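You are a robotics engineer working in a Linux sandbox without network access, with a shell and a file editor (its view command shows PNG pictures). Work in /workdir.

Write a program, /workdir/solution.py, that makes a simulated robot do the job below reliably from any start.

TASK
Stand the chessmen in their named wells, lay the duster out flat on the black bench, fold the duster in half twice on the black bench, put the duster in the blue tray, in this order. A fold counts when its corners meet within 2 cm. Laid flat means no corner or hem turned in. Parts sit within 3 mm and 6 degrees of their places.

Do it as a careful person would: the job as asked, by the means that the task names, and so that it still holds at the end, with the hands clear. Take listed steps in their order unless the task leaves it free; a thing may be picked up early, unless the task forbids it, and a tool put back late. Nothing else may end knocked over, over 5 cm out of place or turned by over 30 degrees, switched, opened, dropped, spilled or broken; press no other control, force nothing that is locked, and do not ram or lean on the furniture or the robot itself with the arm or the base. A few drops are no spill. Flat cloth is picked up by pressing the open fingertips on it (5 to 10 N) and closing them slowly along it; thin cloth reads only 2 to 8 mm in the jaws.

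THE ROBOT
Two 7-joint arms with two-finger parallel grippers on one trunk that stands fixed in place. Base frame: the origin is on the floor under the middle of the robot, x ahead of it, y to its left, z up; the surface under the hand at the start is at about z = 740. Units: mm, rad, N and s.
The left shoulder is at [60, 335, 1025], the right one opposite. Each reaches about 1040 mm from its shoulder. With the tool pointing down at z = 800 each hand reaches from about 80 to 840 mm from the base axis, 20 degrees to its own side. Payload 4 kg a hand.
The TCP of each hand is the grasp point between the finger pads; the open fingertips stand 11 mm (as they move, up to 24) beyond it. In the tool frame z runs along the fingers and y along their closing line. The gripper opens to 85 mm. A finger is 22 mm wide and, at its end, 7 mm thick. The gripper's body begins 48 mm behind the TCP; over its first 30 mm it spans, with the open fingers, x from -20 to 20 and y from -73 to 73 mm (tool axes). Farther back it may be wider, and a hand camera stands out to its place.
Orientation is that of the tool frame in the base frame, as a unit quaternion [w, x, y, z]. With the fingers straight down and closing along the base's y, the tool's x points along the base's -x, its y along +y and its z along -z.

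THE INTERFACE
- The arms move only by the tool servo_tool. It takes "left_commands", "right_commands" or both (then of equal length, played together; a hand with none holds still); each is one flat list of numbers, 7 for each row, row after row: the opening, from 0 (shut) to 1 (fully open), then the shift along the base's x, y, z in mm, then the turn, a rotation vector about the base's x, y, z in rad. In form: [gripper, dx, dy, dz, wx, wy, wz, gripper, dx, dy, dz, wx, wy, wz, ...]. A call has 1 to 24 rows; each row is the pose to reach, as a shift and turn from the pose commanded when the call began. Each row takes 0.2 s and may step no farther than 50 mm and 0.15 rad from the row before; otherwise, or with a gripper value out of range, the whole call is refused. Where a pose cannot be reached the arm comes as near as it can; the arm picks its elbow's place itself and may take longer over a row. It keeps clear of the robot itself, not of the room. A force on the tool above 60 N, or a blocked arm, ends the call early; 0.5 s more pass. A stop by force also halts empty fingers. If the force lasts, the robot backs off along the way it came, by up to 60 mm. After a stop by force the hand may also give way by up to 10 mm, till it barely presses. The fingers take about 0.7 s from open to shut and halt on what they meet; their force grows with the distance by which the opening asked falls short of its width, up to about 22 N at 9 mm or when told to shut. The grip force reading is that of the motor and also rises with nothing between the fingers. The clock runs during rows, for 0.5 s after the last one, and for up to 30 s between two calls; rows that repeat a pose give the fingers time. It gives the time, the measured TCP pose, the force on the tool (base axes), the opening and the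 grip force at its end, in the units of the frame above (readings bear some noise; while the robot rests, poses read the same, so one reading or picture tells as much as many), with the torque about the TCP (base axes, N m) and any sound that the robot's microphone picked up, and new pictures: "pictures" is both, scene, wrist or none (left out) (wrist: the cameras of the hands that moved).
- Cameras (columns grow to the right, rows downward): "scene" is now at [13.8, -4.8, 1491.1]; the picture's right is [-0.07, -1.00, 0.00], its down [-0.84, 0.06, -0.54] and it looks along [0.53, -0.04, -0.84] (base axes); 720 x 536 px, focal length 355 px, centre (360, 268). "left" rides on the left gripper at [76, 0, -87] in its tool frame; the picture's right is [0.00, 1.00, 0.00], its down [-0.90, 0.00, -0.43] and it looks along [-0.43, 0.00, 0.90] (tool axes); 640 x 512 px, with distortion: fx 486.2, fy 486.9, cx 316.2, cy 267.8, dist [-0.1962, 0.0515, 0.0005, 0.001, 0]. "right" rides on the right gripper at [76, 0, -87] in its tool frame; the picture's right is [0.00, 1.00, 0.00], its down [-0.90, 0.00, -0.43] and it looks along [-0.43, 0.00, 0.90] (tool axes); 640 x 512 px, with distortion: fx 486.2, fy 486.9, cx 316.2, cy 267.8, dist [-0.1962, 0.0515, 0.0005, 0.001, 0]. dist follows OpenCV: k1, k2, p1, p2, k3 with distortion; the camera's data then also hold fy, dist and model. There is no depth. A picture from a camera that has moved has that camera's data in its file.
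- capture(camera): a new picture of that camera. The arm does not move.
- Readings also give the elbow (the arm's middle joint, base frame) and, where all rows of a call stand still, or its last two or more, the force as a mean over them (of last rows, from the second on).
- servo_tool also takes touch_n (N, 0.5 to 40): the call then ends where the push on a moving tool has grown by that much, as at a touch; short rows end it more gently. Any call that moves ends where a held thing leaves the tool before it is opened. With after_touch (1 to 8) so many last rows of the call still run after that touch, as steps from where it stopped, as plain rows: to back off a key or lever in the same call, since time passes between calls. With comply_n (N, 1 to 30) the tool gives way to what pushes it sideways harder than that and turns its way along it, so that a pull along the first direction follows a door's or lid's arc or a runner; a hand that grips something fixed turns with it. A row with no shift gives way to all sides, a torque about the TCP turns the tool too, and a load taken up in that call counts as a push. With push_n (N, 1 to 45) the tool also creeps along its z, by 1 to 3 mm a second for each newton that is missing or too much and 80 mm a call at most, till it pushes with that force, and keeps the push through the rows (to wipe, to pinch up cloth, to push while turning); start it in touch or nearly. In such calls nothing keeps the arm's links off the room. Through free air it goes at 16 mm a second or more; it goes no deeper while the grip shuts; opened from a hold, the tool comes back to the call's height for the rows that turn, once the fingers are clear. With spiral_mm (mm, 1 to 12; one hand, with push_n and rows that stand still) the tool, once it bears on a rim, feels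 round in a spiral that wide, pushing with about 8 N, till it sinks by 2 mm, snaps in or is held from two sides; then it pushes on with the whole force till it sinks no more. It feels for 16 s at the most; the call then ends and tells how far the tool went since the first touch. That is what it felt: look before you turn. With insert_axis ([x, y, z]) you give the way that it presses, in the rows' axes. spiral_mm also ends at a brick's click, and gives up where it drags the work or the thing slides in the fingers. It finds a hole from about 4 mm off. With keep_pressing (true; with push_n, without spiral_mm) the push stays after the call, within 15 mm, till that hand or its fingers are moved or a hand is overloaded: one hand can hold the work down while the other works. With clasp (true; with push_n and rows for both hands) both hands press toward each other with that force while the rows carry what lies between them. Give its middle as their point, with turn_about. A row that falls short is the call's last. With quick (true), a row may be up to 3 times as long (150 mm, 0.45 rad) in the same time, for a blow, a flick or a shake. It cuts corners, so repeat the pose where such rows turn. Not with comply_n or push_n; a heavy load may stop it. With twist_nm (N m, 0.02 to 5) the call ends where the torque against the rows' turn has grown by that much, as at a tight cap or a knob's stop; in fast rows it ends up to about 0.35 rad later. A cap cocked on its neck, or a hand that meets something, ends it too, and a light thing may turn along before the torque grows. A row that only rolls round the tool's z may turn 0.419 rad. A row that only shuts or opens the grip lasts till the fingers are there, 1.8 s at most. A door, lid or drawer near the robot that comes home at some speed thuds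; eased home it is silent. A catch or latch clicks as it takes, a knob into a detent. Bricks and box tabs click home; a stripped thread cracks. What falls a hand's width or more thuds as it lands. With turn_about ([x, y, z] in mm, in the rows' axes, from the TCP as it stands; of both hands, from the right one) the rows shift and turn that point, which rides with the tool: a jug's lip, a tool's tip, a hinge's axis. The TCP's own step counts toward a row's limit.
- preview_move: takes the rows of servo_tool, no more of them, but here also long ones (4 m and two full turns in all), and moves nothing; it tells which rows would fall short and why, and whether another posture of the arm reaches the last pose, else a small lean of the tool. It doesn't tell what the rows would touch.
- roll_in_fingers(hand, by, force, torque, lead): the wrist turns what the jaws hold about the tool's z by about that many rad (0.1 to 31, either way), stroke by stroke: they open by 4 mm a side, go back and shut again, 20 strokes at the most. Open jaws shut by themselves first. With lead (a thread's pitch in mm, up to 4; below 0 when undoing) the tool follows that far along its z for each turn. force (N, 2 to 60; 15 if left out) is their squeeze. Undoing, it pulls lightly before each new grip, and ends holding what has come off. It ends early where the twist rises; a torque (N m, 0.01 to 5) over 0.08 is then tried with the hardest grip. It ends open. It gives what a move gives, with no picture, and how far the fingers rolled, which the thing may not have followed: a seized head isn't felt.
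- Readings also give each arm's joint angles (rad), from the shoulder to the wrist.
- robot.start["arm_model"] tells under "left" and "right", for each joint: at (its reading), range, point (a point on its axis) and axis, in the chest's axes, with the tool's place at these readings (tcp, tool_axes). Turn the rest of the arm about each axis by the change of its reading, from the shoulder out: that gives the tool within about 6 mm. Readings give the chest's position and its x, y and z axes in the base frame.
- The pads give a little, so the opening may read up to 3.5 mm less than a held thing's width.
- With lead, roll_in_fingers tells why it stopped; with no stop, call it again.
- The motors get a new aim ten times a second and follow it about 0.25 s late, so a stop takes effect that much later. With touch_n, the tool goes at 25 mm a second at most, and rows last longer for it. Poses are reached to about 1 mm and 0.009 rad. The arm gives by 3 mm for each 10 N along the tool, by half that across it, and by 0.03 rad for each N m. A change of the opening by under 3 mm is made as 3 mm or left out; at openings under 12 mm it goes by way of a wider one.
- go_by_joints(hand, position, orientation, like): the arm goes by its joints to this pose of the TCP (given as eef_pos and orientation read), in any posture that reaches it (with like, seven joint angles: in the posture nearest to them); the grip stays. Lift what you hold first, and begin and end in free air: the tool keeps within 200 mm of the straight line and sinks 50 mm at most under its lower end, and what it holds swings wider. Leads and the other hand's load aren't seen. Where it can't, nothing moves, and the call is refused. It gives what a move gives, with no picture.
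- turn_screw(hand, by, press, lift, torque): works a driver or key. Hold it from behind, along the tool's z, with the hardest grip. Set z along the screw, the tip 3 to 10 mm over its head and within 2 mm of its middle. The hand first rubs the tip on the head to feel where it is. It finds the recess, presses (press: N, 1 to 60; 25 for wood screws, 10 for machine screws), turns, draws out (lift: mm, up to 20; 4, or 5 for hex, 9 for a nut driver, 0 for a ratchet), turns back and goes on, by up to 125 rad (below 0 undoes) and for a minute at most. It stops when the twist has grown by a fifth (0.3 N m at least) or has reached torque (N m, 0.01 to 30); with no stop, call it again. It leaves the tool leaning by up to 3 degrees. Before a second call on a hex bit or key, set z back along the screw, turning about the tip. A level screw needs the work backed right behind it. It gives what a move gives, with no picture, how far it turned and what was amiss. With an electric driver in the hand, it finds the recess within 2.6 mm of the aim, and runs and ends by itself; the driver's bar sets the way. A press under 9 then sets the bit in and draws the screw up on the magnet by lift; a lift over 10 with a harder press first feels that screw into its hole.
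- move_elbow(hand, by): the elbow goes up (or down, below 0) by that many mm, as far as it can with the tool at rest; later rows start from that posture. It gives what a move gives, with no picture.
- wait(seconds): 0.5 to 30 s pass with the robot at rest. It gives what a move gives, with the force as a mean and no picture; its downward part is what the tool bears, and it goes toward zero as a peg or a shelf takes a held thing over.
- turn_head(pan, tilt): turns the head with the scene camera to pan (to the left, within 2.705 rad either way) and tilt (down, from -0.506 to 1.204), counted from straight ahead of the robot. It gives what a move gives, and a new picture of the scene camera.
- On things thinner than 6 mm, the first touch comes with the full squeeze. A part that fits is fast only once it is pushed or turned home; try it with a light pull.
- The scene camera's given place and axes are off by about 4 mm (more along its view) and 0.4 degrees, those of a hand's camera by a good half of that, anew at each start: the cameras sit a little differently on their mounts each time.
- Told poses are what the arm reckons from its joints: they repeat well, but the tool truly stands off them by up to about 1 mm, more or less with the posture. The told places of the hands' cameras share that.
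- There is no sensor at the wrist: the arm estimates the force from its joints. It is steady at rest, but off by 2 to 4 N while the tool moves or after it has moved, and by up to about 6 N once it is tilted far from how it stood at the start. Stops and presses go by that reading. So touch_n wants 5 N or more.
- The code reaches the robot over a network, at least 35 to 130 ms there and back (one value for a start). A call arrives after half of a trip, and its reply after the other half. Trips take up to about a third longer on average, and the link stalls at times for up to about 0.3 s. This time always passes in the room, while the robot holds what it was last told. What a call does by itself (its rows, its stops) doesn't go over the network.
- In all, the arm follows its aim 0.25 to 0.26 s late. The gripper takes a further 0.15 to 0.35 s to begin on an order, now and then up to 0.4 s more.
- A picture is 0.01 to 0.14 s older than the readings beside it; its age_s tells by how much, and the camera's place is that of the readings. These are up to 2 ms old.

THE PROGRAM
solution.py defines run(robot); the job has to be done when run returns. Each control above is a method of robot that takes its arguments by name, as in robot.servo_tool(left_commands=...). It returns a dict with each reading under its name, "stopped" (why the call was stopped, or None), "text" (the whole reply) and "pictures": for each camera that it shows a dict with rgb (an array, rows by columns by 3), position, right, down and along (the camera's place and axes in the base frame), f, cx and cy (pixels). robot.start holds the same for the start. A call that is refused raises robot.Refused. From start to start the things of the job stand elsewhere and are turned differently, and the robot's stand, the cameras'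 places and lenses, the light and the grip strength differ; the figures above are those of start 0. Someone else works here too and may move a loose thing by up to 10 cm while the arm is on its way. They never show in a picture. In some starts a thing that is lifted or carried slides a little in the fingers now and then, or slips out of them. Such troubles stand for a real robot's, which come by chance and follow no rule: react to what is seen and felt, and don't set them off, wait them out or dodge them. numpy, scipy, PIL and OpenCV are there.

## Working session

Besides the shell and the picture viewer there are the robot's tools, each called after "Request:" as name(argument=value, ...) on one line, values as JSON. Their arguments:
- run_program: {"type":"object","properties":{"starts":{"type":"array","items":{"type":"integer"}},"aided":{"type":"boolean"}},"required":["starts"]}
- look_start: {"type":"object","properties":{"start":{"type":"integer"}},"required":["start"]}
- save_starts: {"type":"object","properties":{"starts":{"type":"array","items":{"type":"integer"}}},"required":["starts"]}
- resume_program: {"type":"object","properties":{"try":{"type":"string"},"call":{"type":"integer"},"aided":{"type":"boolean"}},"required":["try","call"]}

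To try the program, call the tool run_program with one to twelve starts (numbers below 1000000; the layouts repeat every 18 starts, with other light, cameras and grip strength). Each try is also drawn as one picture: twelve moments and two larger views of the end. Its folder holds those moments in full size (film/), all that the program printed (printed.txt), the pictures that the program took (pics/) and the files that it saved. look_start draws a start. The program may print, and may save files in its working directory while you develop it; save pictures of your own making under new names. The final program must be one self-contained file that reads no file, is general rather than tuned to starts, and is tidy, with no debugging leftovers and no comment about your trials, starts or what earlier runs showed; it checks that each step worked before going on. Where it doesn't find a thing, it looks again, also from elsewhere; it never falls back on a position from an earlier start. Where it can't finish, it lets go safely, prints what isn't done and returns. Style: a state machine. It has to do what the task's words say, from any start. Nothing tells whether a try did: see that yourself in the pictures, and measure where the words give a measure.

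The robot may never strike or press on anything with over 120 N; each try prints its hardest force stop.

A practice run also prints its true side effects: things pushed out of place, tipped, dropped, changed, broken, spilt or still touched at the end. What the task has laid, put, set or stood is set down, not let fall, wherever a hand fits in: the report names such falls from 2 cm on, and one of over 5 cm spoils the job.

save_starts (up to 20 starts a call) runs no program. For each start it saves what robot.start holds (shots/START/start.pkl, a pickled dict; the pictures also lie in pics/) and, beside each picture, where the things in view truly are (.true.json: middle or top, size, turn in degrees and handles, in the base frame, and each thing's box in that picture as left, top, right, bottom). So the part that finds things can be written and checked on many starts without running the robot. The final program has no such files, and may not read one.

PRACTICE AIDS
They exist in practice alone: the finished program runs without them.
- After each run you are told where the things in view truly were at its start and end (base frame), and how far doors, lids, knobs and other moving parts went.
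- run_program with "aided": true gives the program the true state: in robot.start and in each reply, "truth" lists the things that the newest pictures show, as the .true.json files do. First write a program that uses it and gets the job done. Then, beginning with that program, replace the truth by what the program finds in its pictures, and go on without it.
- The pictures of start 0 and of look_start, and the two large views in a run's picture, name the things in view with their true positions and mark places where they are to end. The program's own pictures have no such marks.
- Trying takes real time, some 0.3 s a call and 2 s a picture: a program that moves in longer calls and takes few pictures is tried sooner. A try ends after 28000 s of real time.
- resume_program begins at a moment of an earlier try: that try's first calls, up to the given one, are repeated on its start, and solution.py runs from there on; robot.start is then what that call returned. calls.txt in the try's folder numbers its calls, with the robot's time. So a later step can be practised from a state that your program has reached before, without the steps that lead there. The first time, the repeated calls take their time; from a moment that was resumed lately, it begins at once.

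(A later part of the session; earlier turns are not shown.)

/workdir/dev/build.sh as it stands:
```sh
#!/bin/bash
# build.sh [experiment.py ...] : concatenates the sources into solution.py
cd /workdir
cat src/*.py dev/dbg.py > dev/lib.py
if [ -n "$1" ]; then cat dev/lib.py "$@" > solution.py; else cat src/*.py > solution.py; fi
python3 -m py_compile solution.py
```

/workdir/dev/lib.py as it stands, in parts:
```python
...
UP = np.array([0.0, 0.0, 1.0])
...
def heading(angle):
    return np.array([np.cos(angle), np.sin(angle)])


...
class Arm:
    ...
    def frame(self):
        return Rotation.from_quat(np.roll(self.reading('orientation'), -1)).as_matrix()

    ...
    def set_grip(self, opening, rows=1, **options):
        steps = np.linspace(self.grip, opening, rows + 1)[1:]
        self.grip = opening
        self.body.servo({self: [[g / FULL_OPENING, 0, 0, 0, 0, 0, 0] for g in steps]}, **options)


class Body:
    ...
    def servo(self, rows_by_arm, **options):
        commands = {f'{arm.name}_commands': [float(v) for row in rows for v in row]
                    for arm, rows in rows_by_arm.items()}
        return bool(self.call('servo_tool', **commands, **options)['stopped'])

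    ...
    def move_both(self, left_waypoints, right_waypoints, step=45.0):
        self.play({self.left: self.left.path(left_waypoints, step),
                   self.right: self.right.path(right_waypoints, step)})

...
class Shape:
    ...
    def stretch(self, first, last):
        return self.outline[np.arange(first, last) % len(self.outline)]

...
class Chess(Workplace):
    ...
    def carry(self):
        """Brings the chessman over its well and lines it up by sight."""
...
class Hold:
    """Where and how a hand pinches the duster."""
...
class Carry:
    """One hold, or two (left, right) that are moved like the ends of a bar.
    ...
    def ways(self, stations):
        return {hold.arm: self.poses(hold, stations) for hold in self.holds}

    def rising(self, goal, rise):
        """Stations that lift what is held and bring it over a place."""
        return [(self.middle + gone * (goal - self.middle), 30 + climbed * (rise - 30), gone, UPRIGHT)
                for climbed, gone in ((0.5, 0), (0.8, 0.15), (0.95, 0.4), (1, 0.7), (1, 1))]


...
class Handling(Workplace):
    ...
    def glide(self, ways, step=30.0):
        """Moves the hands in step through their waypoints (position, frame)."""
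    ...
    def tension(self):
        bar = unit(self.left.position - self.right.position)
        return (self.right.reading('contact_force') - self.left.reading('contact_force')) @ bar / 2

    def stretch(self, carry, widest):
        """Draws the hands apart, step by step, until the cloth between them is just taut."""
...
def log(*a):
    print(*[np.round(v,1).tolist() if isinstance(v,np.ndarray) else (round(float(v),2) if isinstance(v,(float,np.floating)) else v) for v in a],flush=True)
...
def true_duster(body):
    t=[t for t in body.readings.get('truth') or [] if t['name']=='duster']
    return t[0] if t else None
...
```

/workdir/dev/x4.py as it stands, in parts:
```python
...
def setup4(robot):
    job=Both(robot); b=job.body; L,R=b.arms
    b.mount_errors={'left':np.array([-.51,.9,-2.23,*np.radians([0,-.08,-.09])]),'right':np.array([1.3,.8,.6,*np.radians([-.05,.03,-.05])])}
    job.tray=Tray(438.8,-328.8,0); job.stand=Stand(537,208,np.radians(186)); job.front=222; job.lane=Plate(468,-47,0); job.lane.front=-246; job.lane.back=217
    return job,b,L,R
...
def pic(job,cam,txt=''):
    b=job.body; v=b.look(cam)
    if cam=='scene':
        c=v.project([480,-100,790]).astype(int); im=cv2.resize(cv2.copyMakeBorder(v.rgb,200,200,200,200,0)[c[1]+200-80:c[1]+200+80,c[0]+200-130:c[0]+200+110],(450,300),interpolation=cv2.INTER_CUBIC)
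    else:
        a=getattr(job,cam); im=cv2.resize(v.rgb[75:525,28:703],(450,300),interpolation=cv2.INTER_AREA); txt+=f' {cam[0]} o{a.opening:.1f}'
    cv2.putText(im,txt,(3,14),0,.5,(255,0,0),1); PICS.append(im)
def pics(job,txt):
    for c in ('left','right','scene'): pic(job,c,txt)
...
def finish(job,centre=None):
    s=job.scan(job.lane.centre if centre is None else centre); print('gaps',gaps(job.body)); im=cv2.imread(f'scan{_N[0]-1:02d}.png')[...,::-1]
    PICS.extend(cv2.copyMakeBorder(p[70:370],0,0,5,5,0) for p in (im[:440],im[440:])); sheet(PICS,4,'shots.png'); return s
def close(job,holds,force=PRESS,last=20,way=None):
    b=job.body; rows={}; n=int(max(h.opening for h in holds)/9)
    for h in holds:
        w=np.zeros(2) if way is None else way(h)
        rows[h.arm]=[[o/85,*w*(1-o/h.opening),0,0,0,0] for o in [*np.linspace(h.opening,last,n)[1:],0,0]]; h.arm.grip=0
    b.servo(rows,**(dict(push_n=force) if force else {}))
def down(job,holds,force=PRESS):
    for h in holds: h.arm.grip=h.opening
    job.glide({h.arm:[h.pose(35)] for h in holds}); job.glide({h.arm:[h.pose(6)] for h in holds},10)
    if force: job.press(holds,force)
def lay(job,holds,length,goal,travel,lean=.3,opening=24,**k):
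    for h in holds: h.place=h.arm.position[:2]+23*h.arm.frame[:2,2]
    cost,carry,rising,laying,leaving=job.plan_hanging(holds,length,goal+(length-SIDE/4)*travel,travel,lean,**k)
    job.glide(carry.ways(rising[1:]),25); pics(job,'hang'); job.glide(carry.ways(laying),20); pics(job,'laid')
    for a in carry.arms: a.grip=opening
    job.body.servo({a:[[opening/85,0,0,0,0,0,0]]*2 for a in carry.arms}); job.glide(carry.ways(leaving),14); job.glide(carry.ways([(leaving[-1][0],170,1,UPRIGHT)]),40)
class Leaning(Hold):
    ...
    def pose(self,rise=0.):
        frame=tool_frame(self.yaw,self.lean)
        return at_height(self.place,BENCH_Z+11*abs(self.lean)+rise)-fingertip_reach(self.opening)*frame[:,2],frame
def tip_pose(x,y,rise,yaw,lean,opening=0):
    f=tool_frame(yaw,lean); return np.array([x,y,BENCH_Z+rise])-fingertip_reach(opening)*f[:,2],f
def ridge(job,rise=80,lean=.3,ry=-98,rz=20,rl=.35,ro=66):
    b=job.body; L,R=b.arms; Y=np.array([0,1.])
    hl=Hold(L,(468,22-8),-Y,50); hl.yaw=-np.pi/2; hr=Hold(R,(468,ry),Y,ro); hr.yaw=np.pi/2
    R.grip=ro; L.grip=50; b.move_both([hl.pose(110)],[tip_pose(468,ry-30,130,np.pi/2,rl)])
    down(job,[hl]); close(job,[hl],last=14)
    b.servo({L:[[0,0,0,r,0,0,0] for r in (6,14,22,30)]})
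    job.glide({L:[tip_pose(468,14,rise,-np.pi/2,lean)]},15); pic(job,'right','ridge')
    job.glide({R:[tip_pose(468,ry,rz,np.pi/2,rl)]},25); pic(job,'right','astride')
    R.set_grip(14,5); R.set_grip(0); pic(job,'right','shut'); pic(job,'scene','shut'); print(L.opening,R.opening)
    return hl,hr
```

View /workdir/runs/039_start4/shots.png

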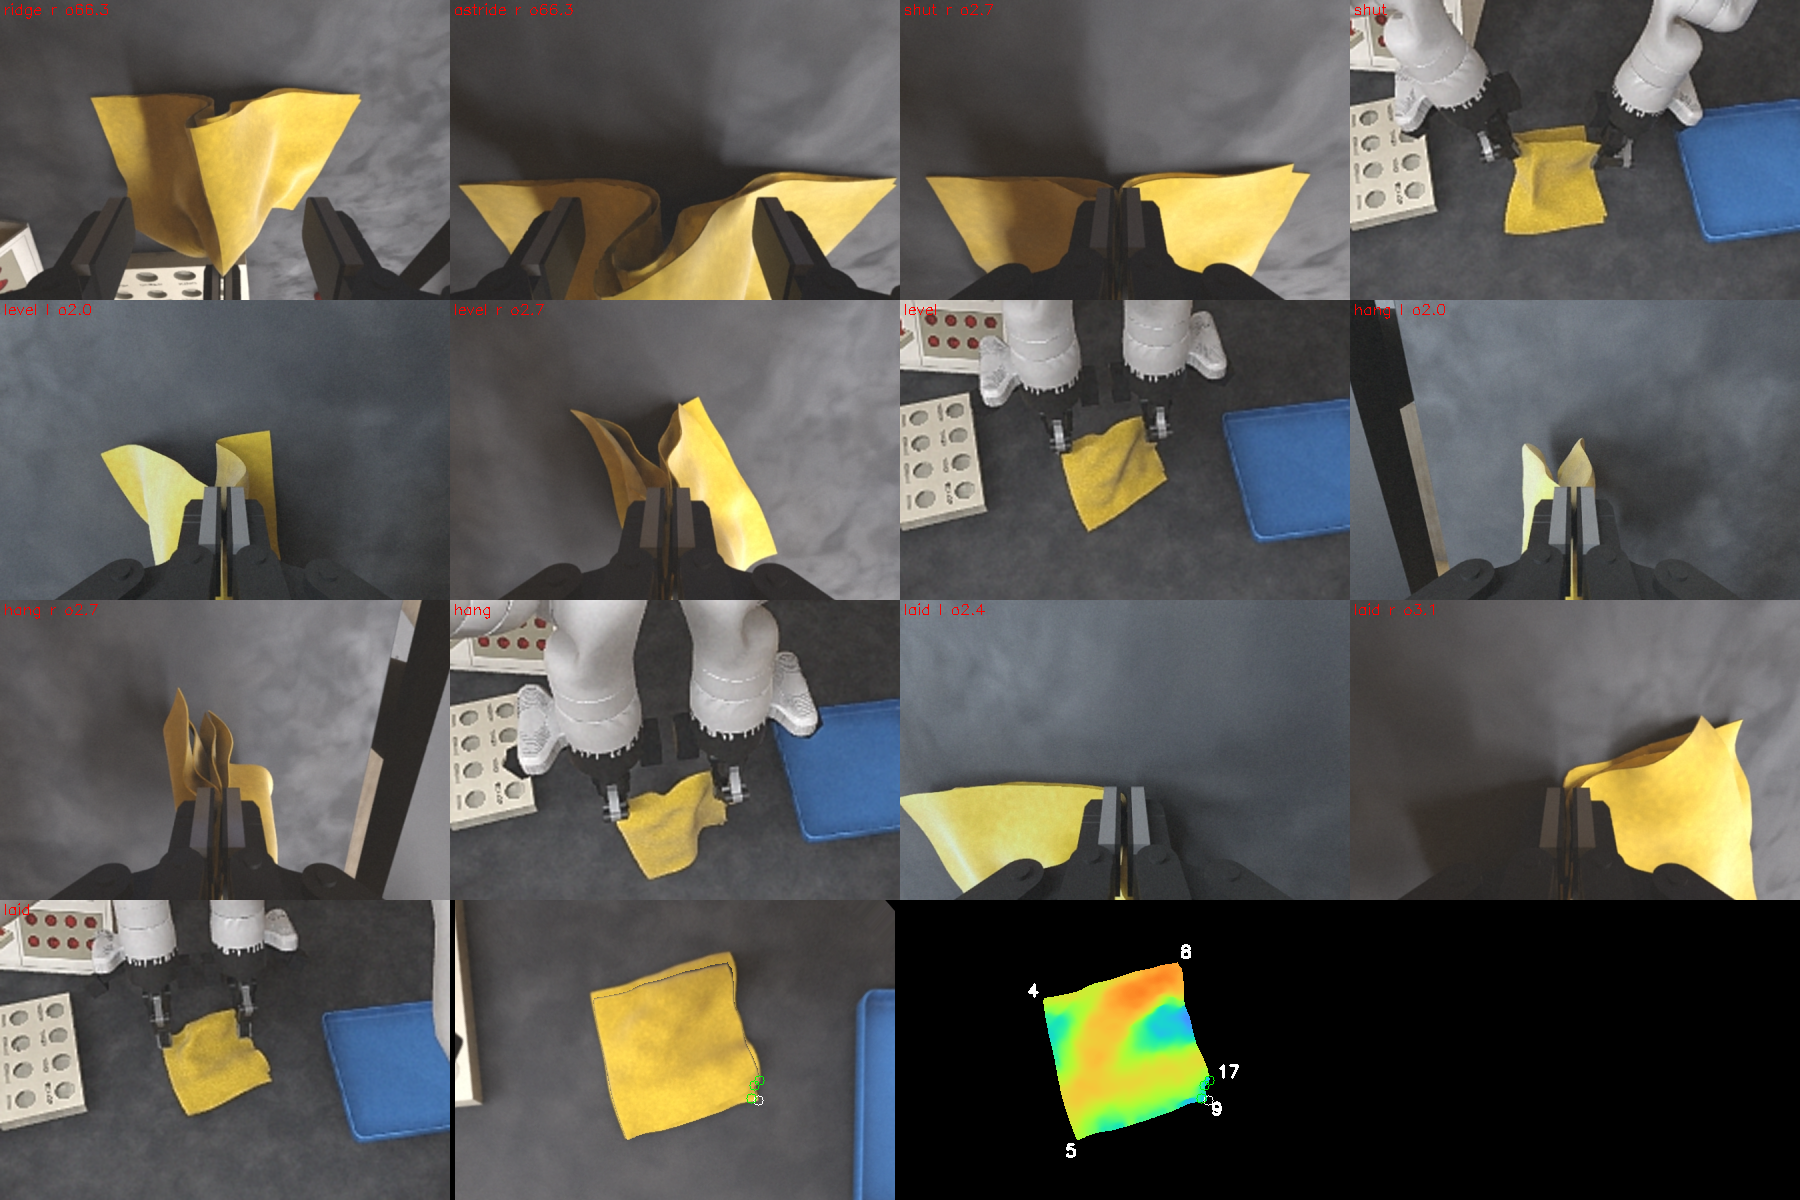

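```bash
cd /workdir && cut -c1-175 runs/039_start4/trace.txt | sed 's/ q [-0-9. ]*//g' | head -30
```

```text
1 623.3 servo_t |l 467.5 14.3 870.6 F 1.4 2.0 -0.8 o 50.0|r 468.2 -135.8 892.2 F -0.6 -1.9 -0.8 o 66.3
2 624.5 servo_t |l 467.9 13.8 794.8 F 1.6 1.8 0.4 o 50.0|r 468.2 -135.6 892.4 F -0.4 -1.4 -0.9 o 66.3
3 625.7 servo_t |l 468.2 14.4 766.0 F 0.3 1.1 0.8 o 50.0|r 468.1 -135.6 892.3 F -0.5 -1.4 -0.8 o 66.3
4 627.8 servo_t push_n=7.0 |l 468.9 13.8 762.4 F 0.3 3.1 7.3 o 50.3|r 468.0 -135.6 892.4 F -0.5 -1.3 -0.8 o 66.3
5 631.6 servo_t push_n=7.0 |l 469.6 12.8 765.6 F -0.8 2.0 7.0 o 2.0|r 468.0 -135.6 892.4 F -0.6 -1.3 -0.9 o 66.3
6 633.0 servo_t |l 468.7 14.3 791.2 F 0.4 0.9 -1.2 o 2.0|r 468.1 -135.7 892.3 F -0.5 -1.3 -0.9 o 66.3
7 634.3 servo_t |l 467.2 21.0 842.6 F 0.5 1.9 -0.4 o 2.0|r 468.1 -135.6 892.3 F -0.6 -1.2 -0.6 o 66.3
8 634.3 capture camera=right |l 467.2 21.0 842.6 F 0.5 1.9 -0.4 o 2.0|r 468.1 -135.6 892.3 F -0.6 -1.2 -0.6 o 66.3
9 636.8 servo_t |l 467.6 21.0 842.7 F 0.6 1.9 -0.5 o 2.0|r 468.5 -107.1 783.2 F -0.7 -0.1 -0.2 o 66.3
10 636.8 capture camera=right |l 467.6 21.0 842.7 F 0.6 1.9 -0.5 o 2.0|r 468.5 -107.1 783.2 F -0.7 -0.1 -0.2 o 66.3
11 649.4 servo_t |l 467.6 21.0 842.7 F 0.6 1.9 -0.5 o 2.0|r 468.4 -107.0 783.1 F -0.9 0.1 -0.1 o 12.9
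12 650.8 servo_t |l 467.6 21.0 842.7 F 0.7 1.9 -0.4 o 2.0|r 468.4 -107.0 783.1 F -0.9 0.2 -0.1 o 2.7
13 650.8 capture camera=right |l 467.6 21.0 842.7 F 0.7 1.9 -0.4 o 2.0|r 468.4 -107.0 783.1 F -0.9 0.2 -0.1 o 2.7
14 650.8 capture camera=scene |l 467.6 21.0 842.7 F 0.7 1.9 -0.4 o 2.0|r 468.4 -107.0 783.1 F -0.9 0.2 -0.1 o 2.7
15 652.7 servo_t |l 468.3 13.9 854.2 F -0.2 1.8 -0.2 o 2.0|r 467.8 -108.2 854.4 F -0.8 -0.2 -1.9 o 2.7
16 652.7 capture camera=left |l 468.3 13.9 854.2 F -0.2 1.8 -0.2 o 2.0|r 467.8 -108.2 854.4 F -0.8 -0.2 -1.9 o 2.7
17 652.7 capture camera=right |l 468.3 13.9 854.2 F -0.2 1.8 -0.2 o 2.0|r 467.8 -108.2 854.4 F -0.8 -0.2 -1.9 o 2.7
18 652.7 capture camera=scene |l 468.3 13.9 854.2 F -0.2 1.8 -0.2 o 2.0|r 467.8 -108.2 854.4 F -0.8 -0.2 -1.9 o 2.7
19 655.6 servo_t |l 342.8 14.0 914.3 F 1.2 1.4 0.1 o 2.0|r 343.6 -107.5 914.4 F 0.2 -1.7 0.2 o 2.7
20 655.6 capture camera=left |l 342.8 14.0 914.3 F 1.2 1.4 0.1 o 2.0|r 343.6 -107.5 914.4 F 0.2 -1.7 0.2 o 2.7
21 655.6 capture camera=right |l 342.8 14.0 914.3 F 1.2 1.4 0.1 o 2.0|r 343.6 -107.5 914.4 F 0.2 -1.7 0.2 o 2.7
22 655.6 capture camera=scene |l 342.8 14.0 914.3 F 1.2 1.4 0.1 o 2.0|r 343.6 -107.5 914.4 F 0.2 -1.7 0.2 o 2.7
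23 659.4 servo_t |l 536.8 14.1 773.8 F -0.4 1.9 5.0 o 2.4|r 535.7 -107.5 774.0 F -2.5 -0.8 4.1 o 3.1
24 659.4 capture camera=left |l 536.8 14.1 773.8 F -0.4 1.9 5.0 o 2.4|r 535.7 -107.5 774.0 F -2.5 -0.8 4.1 o 3.1
25 659.4 capture camera=right |l 536.8 14.1 773.8 F -0.4 1.9 5.0 o 2.4|r 535.7 -107.5 774.0 F -2.5 -0.8 4.1 o 3.1
26 659.4 capture camera=scene |l 536.8 14.1 773.8 F -0.4 1.9 5.0 o 2.4|r 535.7 -107.5 774.0 F -2.5 -0.8 4.1 o 3.1
27 661.9 servo_t |l 535.8 14.1 772.1 F 1.5 2.3 0.0 o 24.5|r 536.0 -107.2 774.8 F 0.0 -0.4 -1.3 o 24.1
28 664.4 servo_t |l 582.8 13.9 813.4 F 1.1 2.1 0.0 o 24.5|r 582.6 -108.9 809.2 F -1.8 -0.4 -1.0 o 24.1
29 665.9 servo_t |l 577.0 14.8 934.8 F 0.8 0.6 -0.6 o 24.5|r 576.6 -107.8 934.8 F -0.9 -0.2 -0.6 o 24.1
30 669.4 servo_t |l 449.2 379.7 999.6 F 1.4 1.2 0.4 o 24.5|r 342.6 -26.6 1067.8 F -0.5 -0.1 0.7 o 85.3
```

```bash
cd /workdir && python3 - <<'E'
s=open('dev/x4.py').read()
i=s.index('def ridge')
s=s[:i]+'''def ridge(job,rise=80,lean=.3,ry=-98,rz=20,rl=.35,ro=66,lo=50):
    b=job.body; L,R=b.arms; Y=np.array([0,1.])
    hl=Hold(L,(468,22-8),-Y,lo); hl.yaw=-np.pi/2; hr=Hold(R,(468,ry),Y,ro); hr.yaw=np.pi/2
    R.grip=ro; L.grip=lo; b.move_both([hl.pose(110)],[tip_pose(468,ry-30,130,np.pi/2,rl)])
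    down(job,[hl]); close(job,[hl],last=14)
    b.servo({L:[[0,0,0,r,0,0,0] for r in (6,14,22,30)]})
    job.glide({L:[tip_pose(468,14,rise,-np.pi/2,lean)]},10); pic(job,'right','ridge')
    job.glide({R:[tip_pose(468,ry,rz,np.pi/2,rl)]},25); pic(job,'right','astride')
    R.set_grip(14,3); R.set_grip(0); pic(job,'right','shut'); pic(job,'scene','shut')
    C=np.array(true_duster(b)['own_corners']); tip=R.position+24*R.frame[:,2]+15*R.frame[:,0]; legs=np.linalg.norm(C-tip,axis=1); depth=147-legs.mean()
    log(L.opening,R.opening,'legs',legs,'depth',depth)
    return hl,hr,depth
'''
open('dev/x4.py','w').write(s)
E
cat > dev/e.py <<'E'
def run(robot):
    job,b,L,R=setup4(robot)
    hl,hr,depth=ridge(job,rise=62,lean=.3,ry=-100,rz=11,rl=.3,ro=76,lo=60)
    job.glide({L:[tip_pose(468,14,80,-np.pi/2,0)],R:[tip_pose(468,-108,80+28-depth,np.pi/2,0)]},12); pics(job,'level'); print(job.tension())
    lay(job,[hl,hr],117,np.array([480,-47.]),heading(0)); finish(job)
E
dev/build.sh dev/x4.py dev/e.py
```

```text
(no output)
```

Request:
resume_program(try="035_start4", call=306, aided=true)

```text
start 4: the program ran to its end; ended at 678 s after 37 calls; force stops 0; side effects: none; picture: runs/040_start4/film.png
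truly, at the start (base frame, mm): cream show stand middle [535.0, 202.0, 752.0], turned -177.0 degrees; red bishop middle [250.0, 284.0, 771.0], turned 117.0 degrees; red queen middle [307.0, 286.0, 779.0], turned 48.0 degrees; red king middle [329.0, 574.0, 786.0], turned 127.0 degrees; red bishop middle [506.0, 364.0, 771.0], turned -146.0 degrees; red rook middle [487.0, 435.0, 766.0], turned -99.0 degrees; red knight middle [276.0, 189.0, 769.0], turned 129.0 degrees; red knight middle [354.0, 371.0, 769.0], turned 151.0 degrees; red rook middle [406.0, 438.0, 766.0], turned -169.0 degrees; duster middle [468.0, 36.0, 764.0], its own corners [[527.0, 19.0, 741.0], [520.0, -66.0, 741.0], [404.0, 53.0, 775.0], [442.0, 134.0, 773.0]], 20% lying open; black bench top [610.0, 30.0, 740.0], turned -90.0 degrees; tray top [440.0, -330.0, 744.0], turned -90.0 degrees; blue tray middle [440.0, -330.0, 751.0], turned -90.0 degrees
truly, at the end (base frame, mm): cream show stand middle [537.0, 208.0, 752.0], turned -174.0 degrees; red bishop middle [250.0, 284.0, 771.0], turned 117.0 degrees; red queen middle [307.0, 286.0, 779.0], turned 48.0 degrees; red king middle [329.0, 574.0, 786.0], turned 127.0 degrees; red bishop middle [506.0, 364.0, 771.0], turned -146.0 degrees; red rook middle [487.0, 435.0, 766.0], turned -99.0 degrees; red knight middle [276.0, 189.0, 769.0], turned 129.0 degrees; red knight middle [354.0, 371.0, 769.0], turned 151.0 degrees; red rook middle [406.0, 438.0, 766.0], turned -169.0 degrees; duster middle [484.0, -58.0, 744.0], its own corners [[422.0, -138.0, 748.0], [429.0, -134.0, 741.0], [437.0, -137.0, 741.0], [443.0, -143.0, 742.0]], 27% lying open; black bench top [610.0, 30.0, 740.0], turned -90.0 degrees; tray top [431.0, -342.0, 744.0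], turned -91.0 degrees; leaflet middle [833.0, 266.0, 873.0], turned -104.0 degrees
2.0 3.7 legs [106.0, 91.6, 92.3, 93.1] depth 51.23
-0.7117508661788639
gaps ([9, 9, 11, 17, 17, 22], 0.27, 761.0)
```

View /workdir/runs/040_start4/shots.png

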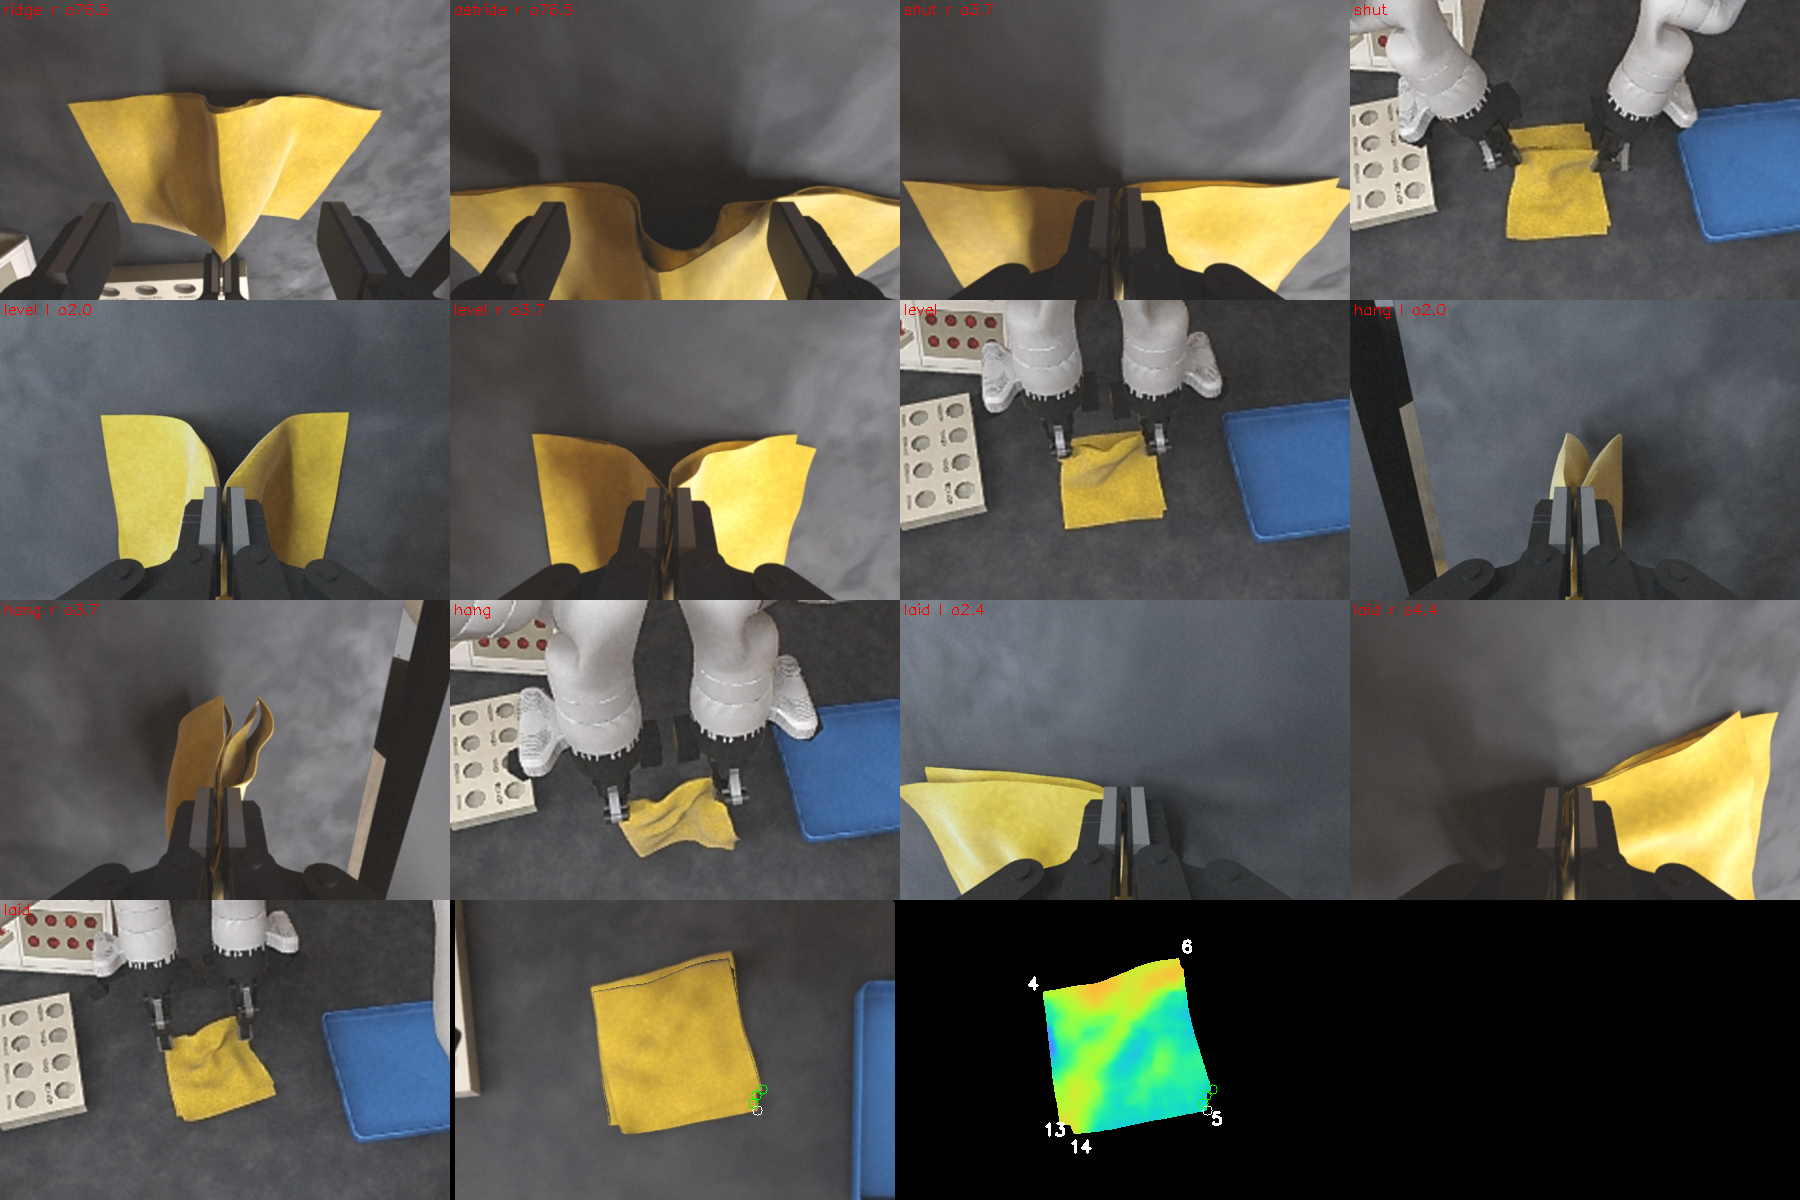

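```bash
cd /workdir && python3 - <<'E'
s=open('dev/x4.py').read()
s=s.replace("job.glide(carry.ways(rising[1:]),25); pics(job,'hang');","job.glide(carry.ways(rising[1:]),25); pics(job,'hang'); log('hang',np.array(true_duster(job.body)['own_corners'])-job.right.position+24*UP);")
open('dev/x4.py','w').write(s)
E
cat > dev/e.py <<'E'
def run(robot):
    job,b,L,R=setup4(robot)
    hl,hr,depth=ridge(job,rise=100,lean=.3,ry=-96,rz=42,rl=.35,ro=72,lo=50)
    job.glide({L:[tip_pose(468,14,105,-np.pi/2,0)],R:[tip_pose(468,-106,105,np.pi/2,0)]},12); job.stretch(Carry([hl,hr]),132); pics(job,'level'); print(job.tension(),L.position-R.position)
    lay(job,[hl,hr],121,np.array([480,-47.]),heading(0),lean=.5); finish(job)
E
dev/build.sh dev/x4.py dev/e.py
```

```text
(no output)
```

Request:
resume_program(try="035_start4", call=306, aided=true)

```text
start 4: the program ran to its end; ended at 670 s after 40 calls; force stops 0; side effects: none; picture: runs/041_start4/film.png
truly, at the start (base frame, mm): cream show stand middle [535.0, 202.0, 752.0], turned -177.0 degrees; red bishop middle [250.0, 284.0, 771.0], turned 117.0 degrees; red queen middle [307.0, 286.0, 779.0], turned 48.0 degrees; red king middle [329.0, 574.0, 786.0], turned 127.0 degrees; red bishop middle [506.0, 364.0, 771.0], turned -146.0 degrees; red rook middle [487.0, 435.0, 766.0], turned -99.0 degrees; red knight middle [276.0, 189.0, 769.0], turned 129.0 degrees; red knight middle [354.0, 371.0, 769.0], turned 151.0 degrees; red rook middle [406.0, 438.0, 766.0], turned -169.0 degrees; duster middle [468.0, 36.0, 764.0], its own corners [[527.0, 19.0, 741.0], [520.0, -66.0, 741.0], [404.0, 53.0, 775.0], [442.0, 134.0, 773.0]], 20% lying open; black bench top [610.0, 30.0, 740.0], turned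 -90.0 degrees; tray top [440.0, -330.0, 744.0], turned -90.0 degrees; blue tray middle [440.0, -330.0, 751.0], turned -90.0 degrees
truly, at the end (base frame, mm): cream show stand middle [537.0, 208.0, 752.0], turned -174.0 degrees; red bishop middle [250.0, 284.0, 771.0], turned 117.0 degrees; red queen middle [307.0, 286.0, 779.0], turned 48.0 degrees; red king middle [329.0, 574.0, 786.0], turned 127.0 degrees; red bishop middle [506.0, 364.0, 771.0], turned -146.0 degrees; red rook middle [487.0, 435.0, 766.0], turned -99.0 degrees; red knight middle [276.0, 189.0, 769.0], turned 129.0 degrees; red knight middle [354.0, 371.0, 769.0], turned 151.0 degrees; red rook middle [406.0, 438.0, 766.0], turned -169.0 degrees; duster middle [489.0, -60.0, 743.0], its own corners [[432.0, -140.0, 746.0], [432.0, -137.0, 741.0], [438.0, -141.0, 741.0], [453.0, -145.0, 742.0]], 28% lying open; black bench top [610.0, 30.0, 740.0], turned -90.0 degrees; tray top [431.0, -342.0, 744.0], turned -91.0 degrees; leaflet middle [833.0, 266.0, 873.0], turned -104.0 degrees
2.0 3.1 legs [81.3, 88.8, 87.7, 76.7] depth 63.38
0.944530605337777 [  0.3 136.9   1. ]
hang [[-8.7, -17.8, -101.4], [28.3, -13.8, -98.4], [29.3, -20.8, -94.4], [-4.7, -23.8, -81.4]]
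gaps ([6, 7, 8, 16, 22, 22], 0.28, 761.0)
```

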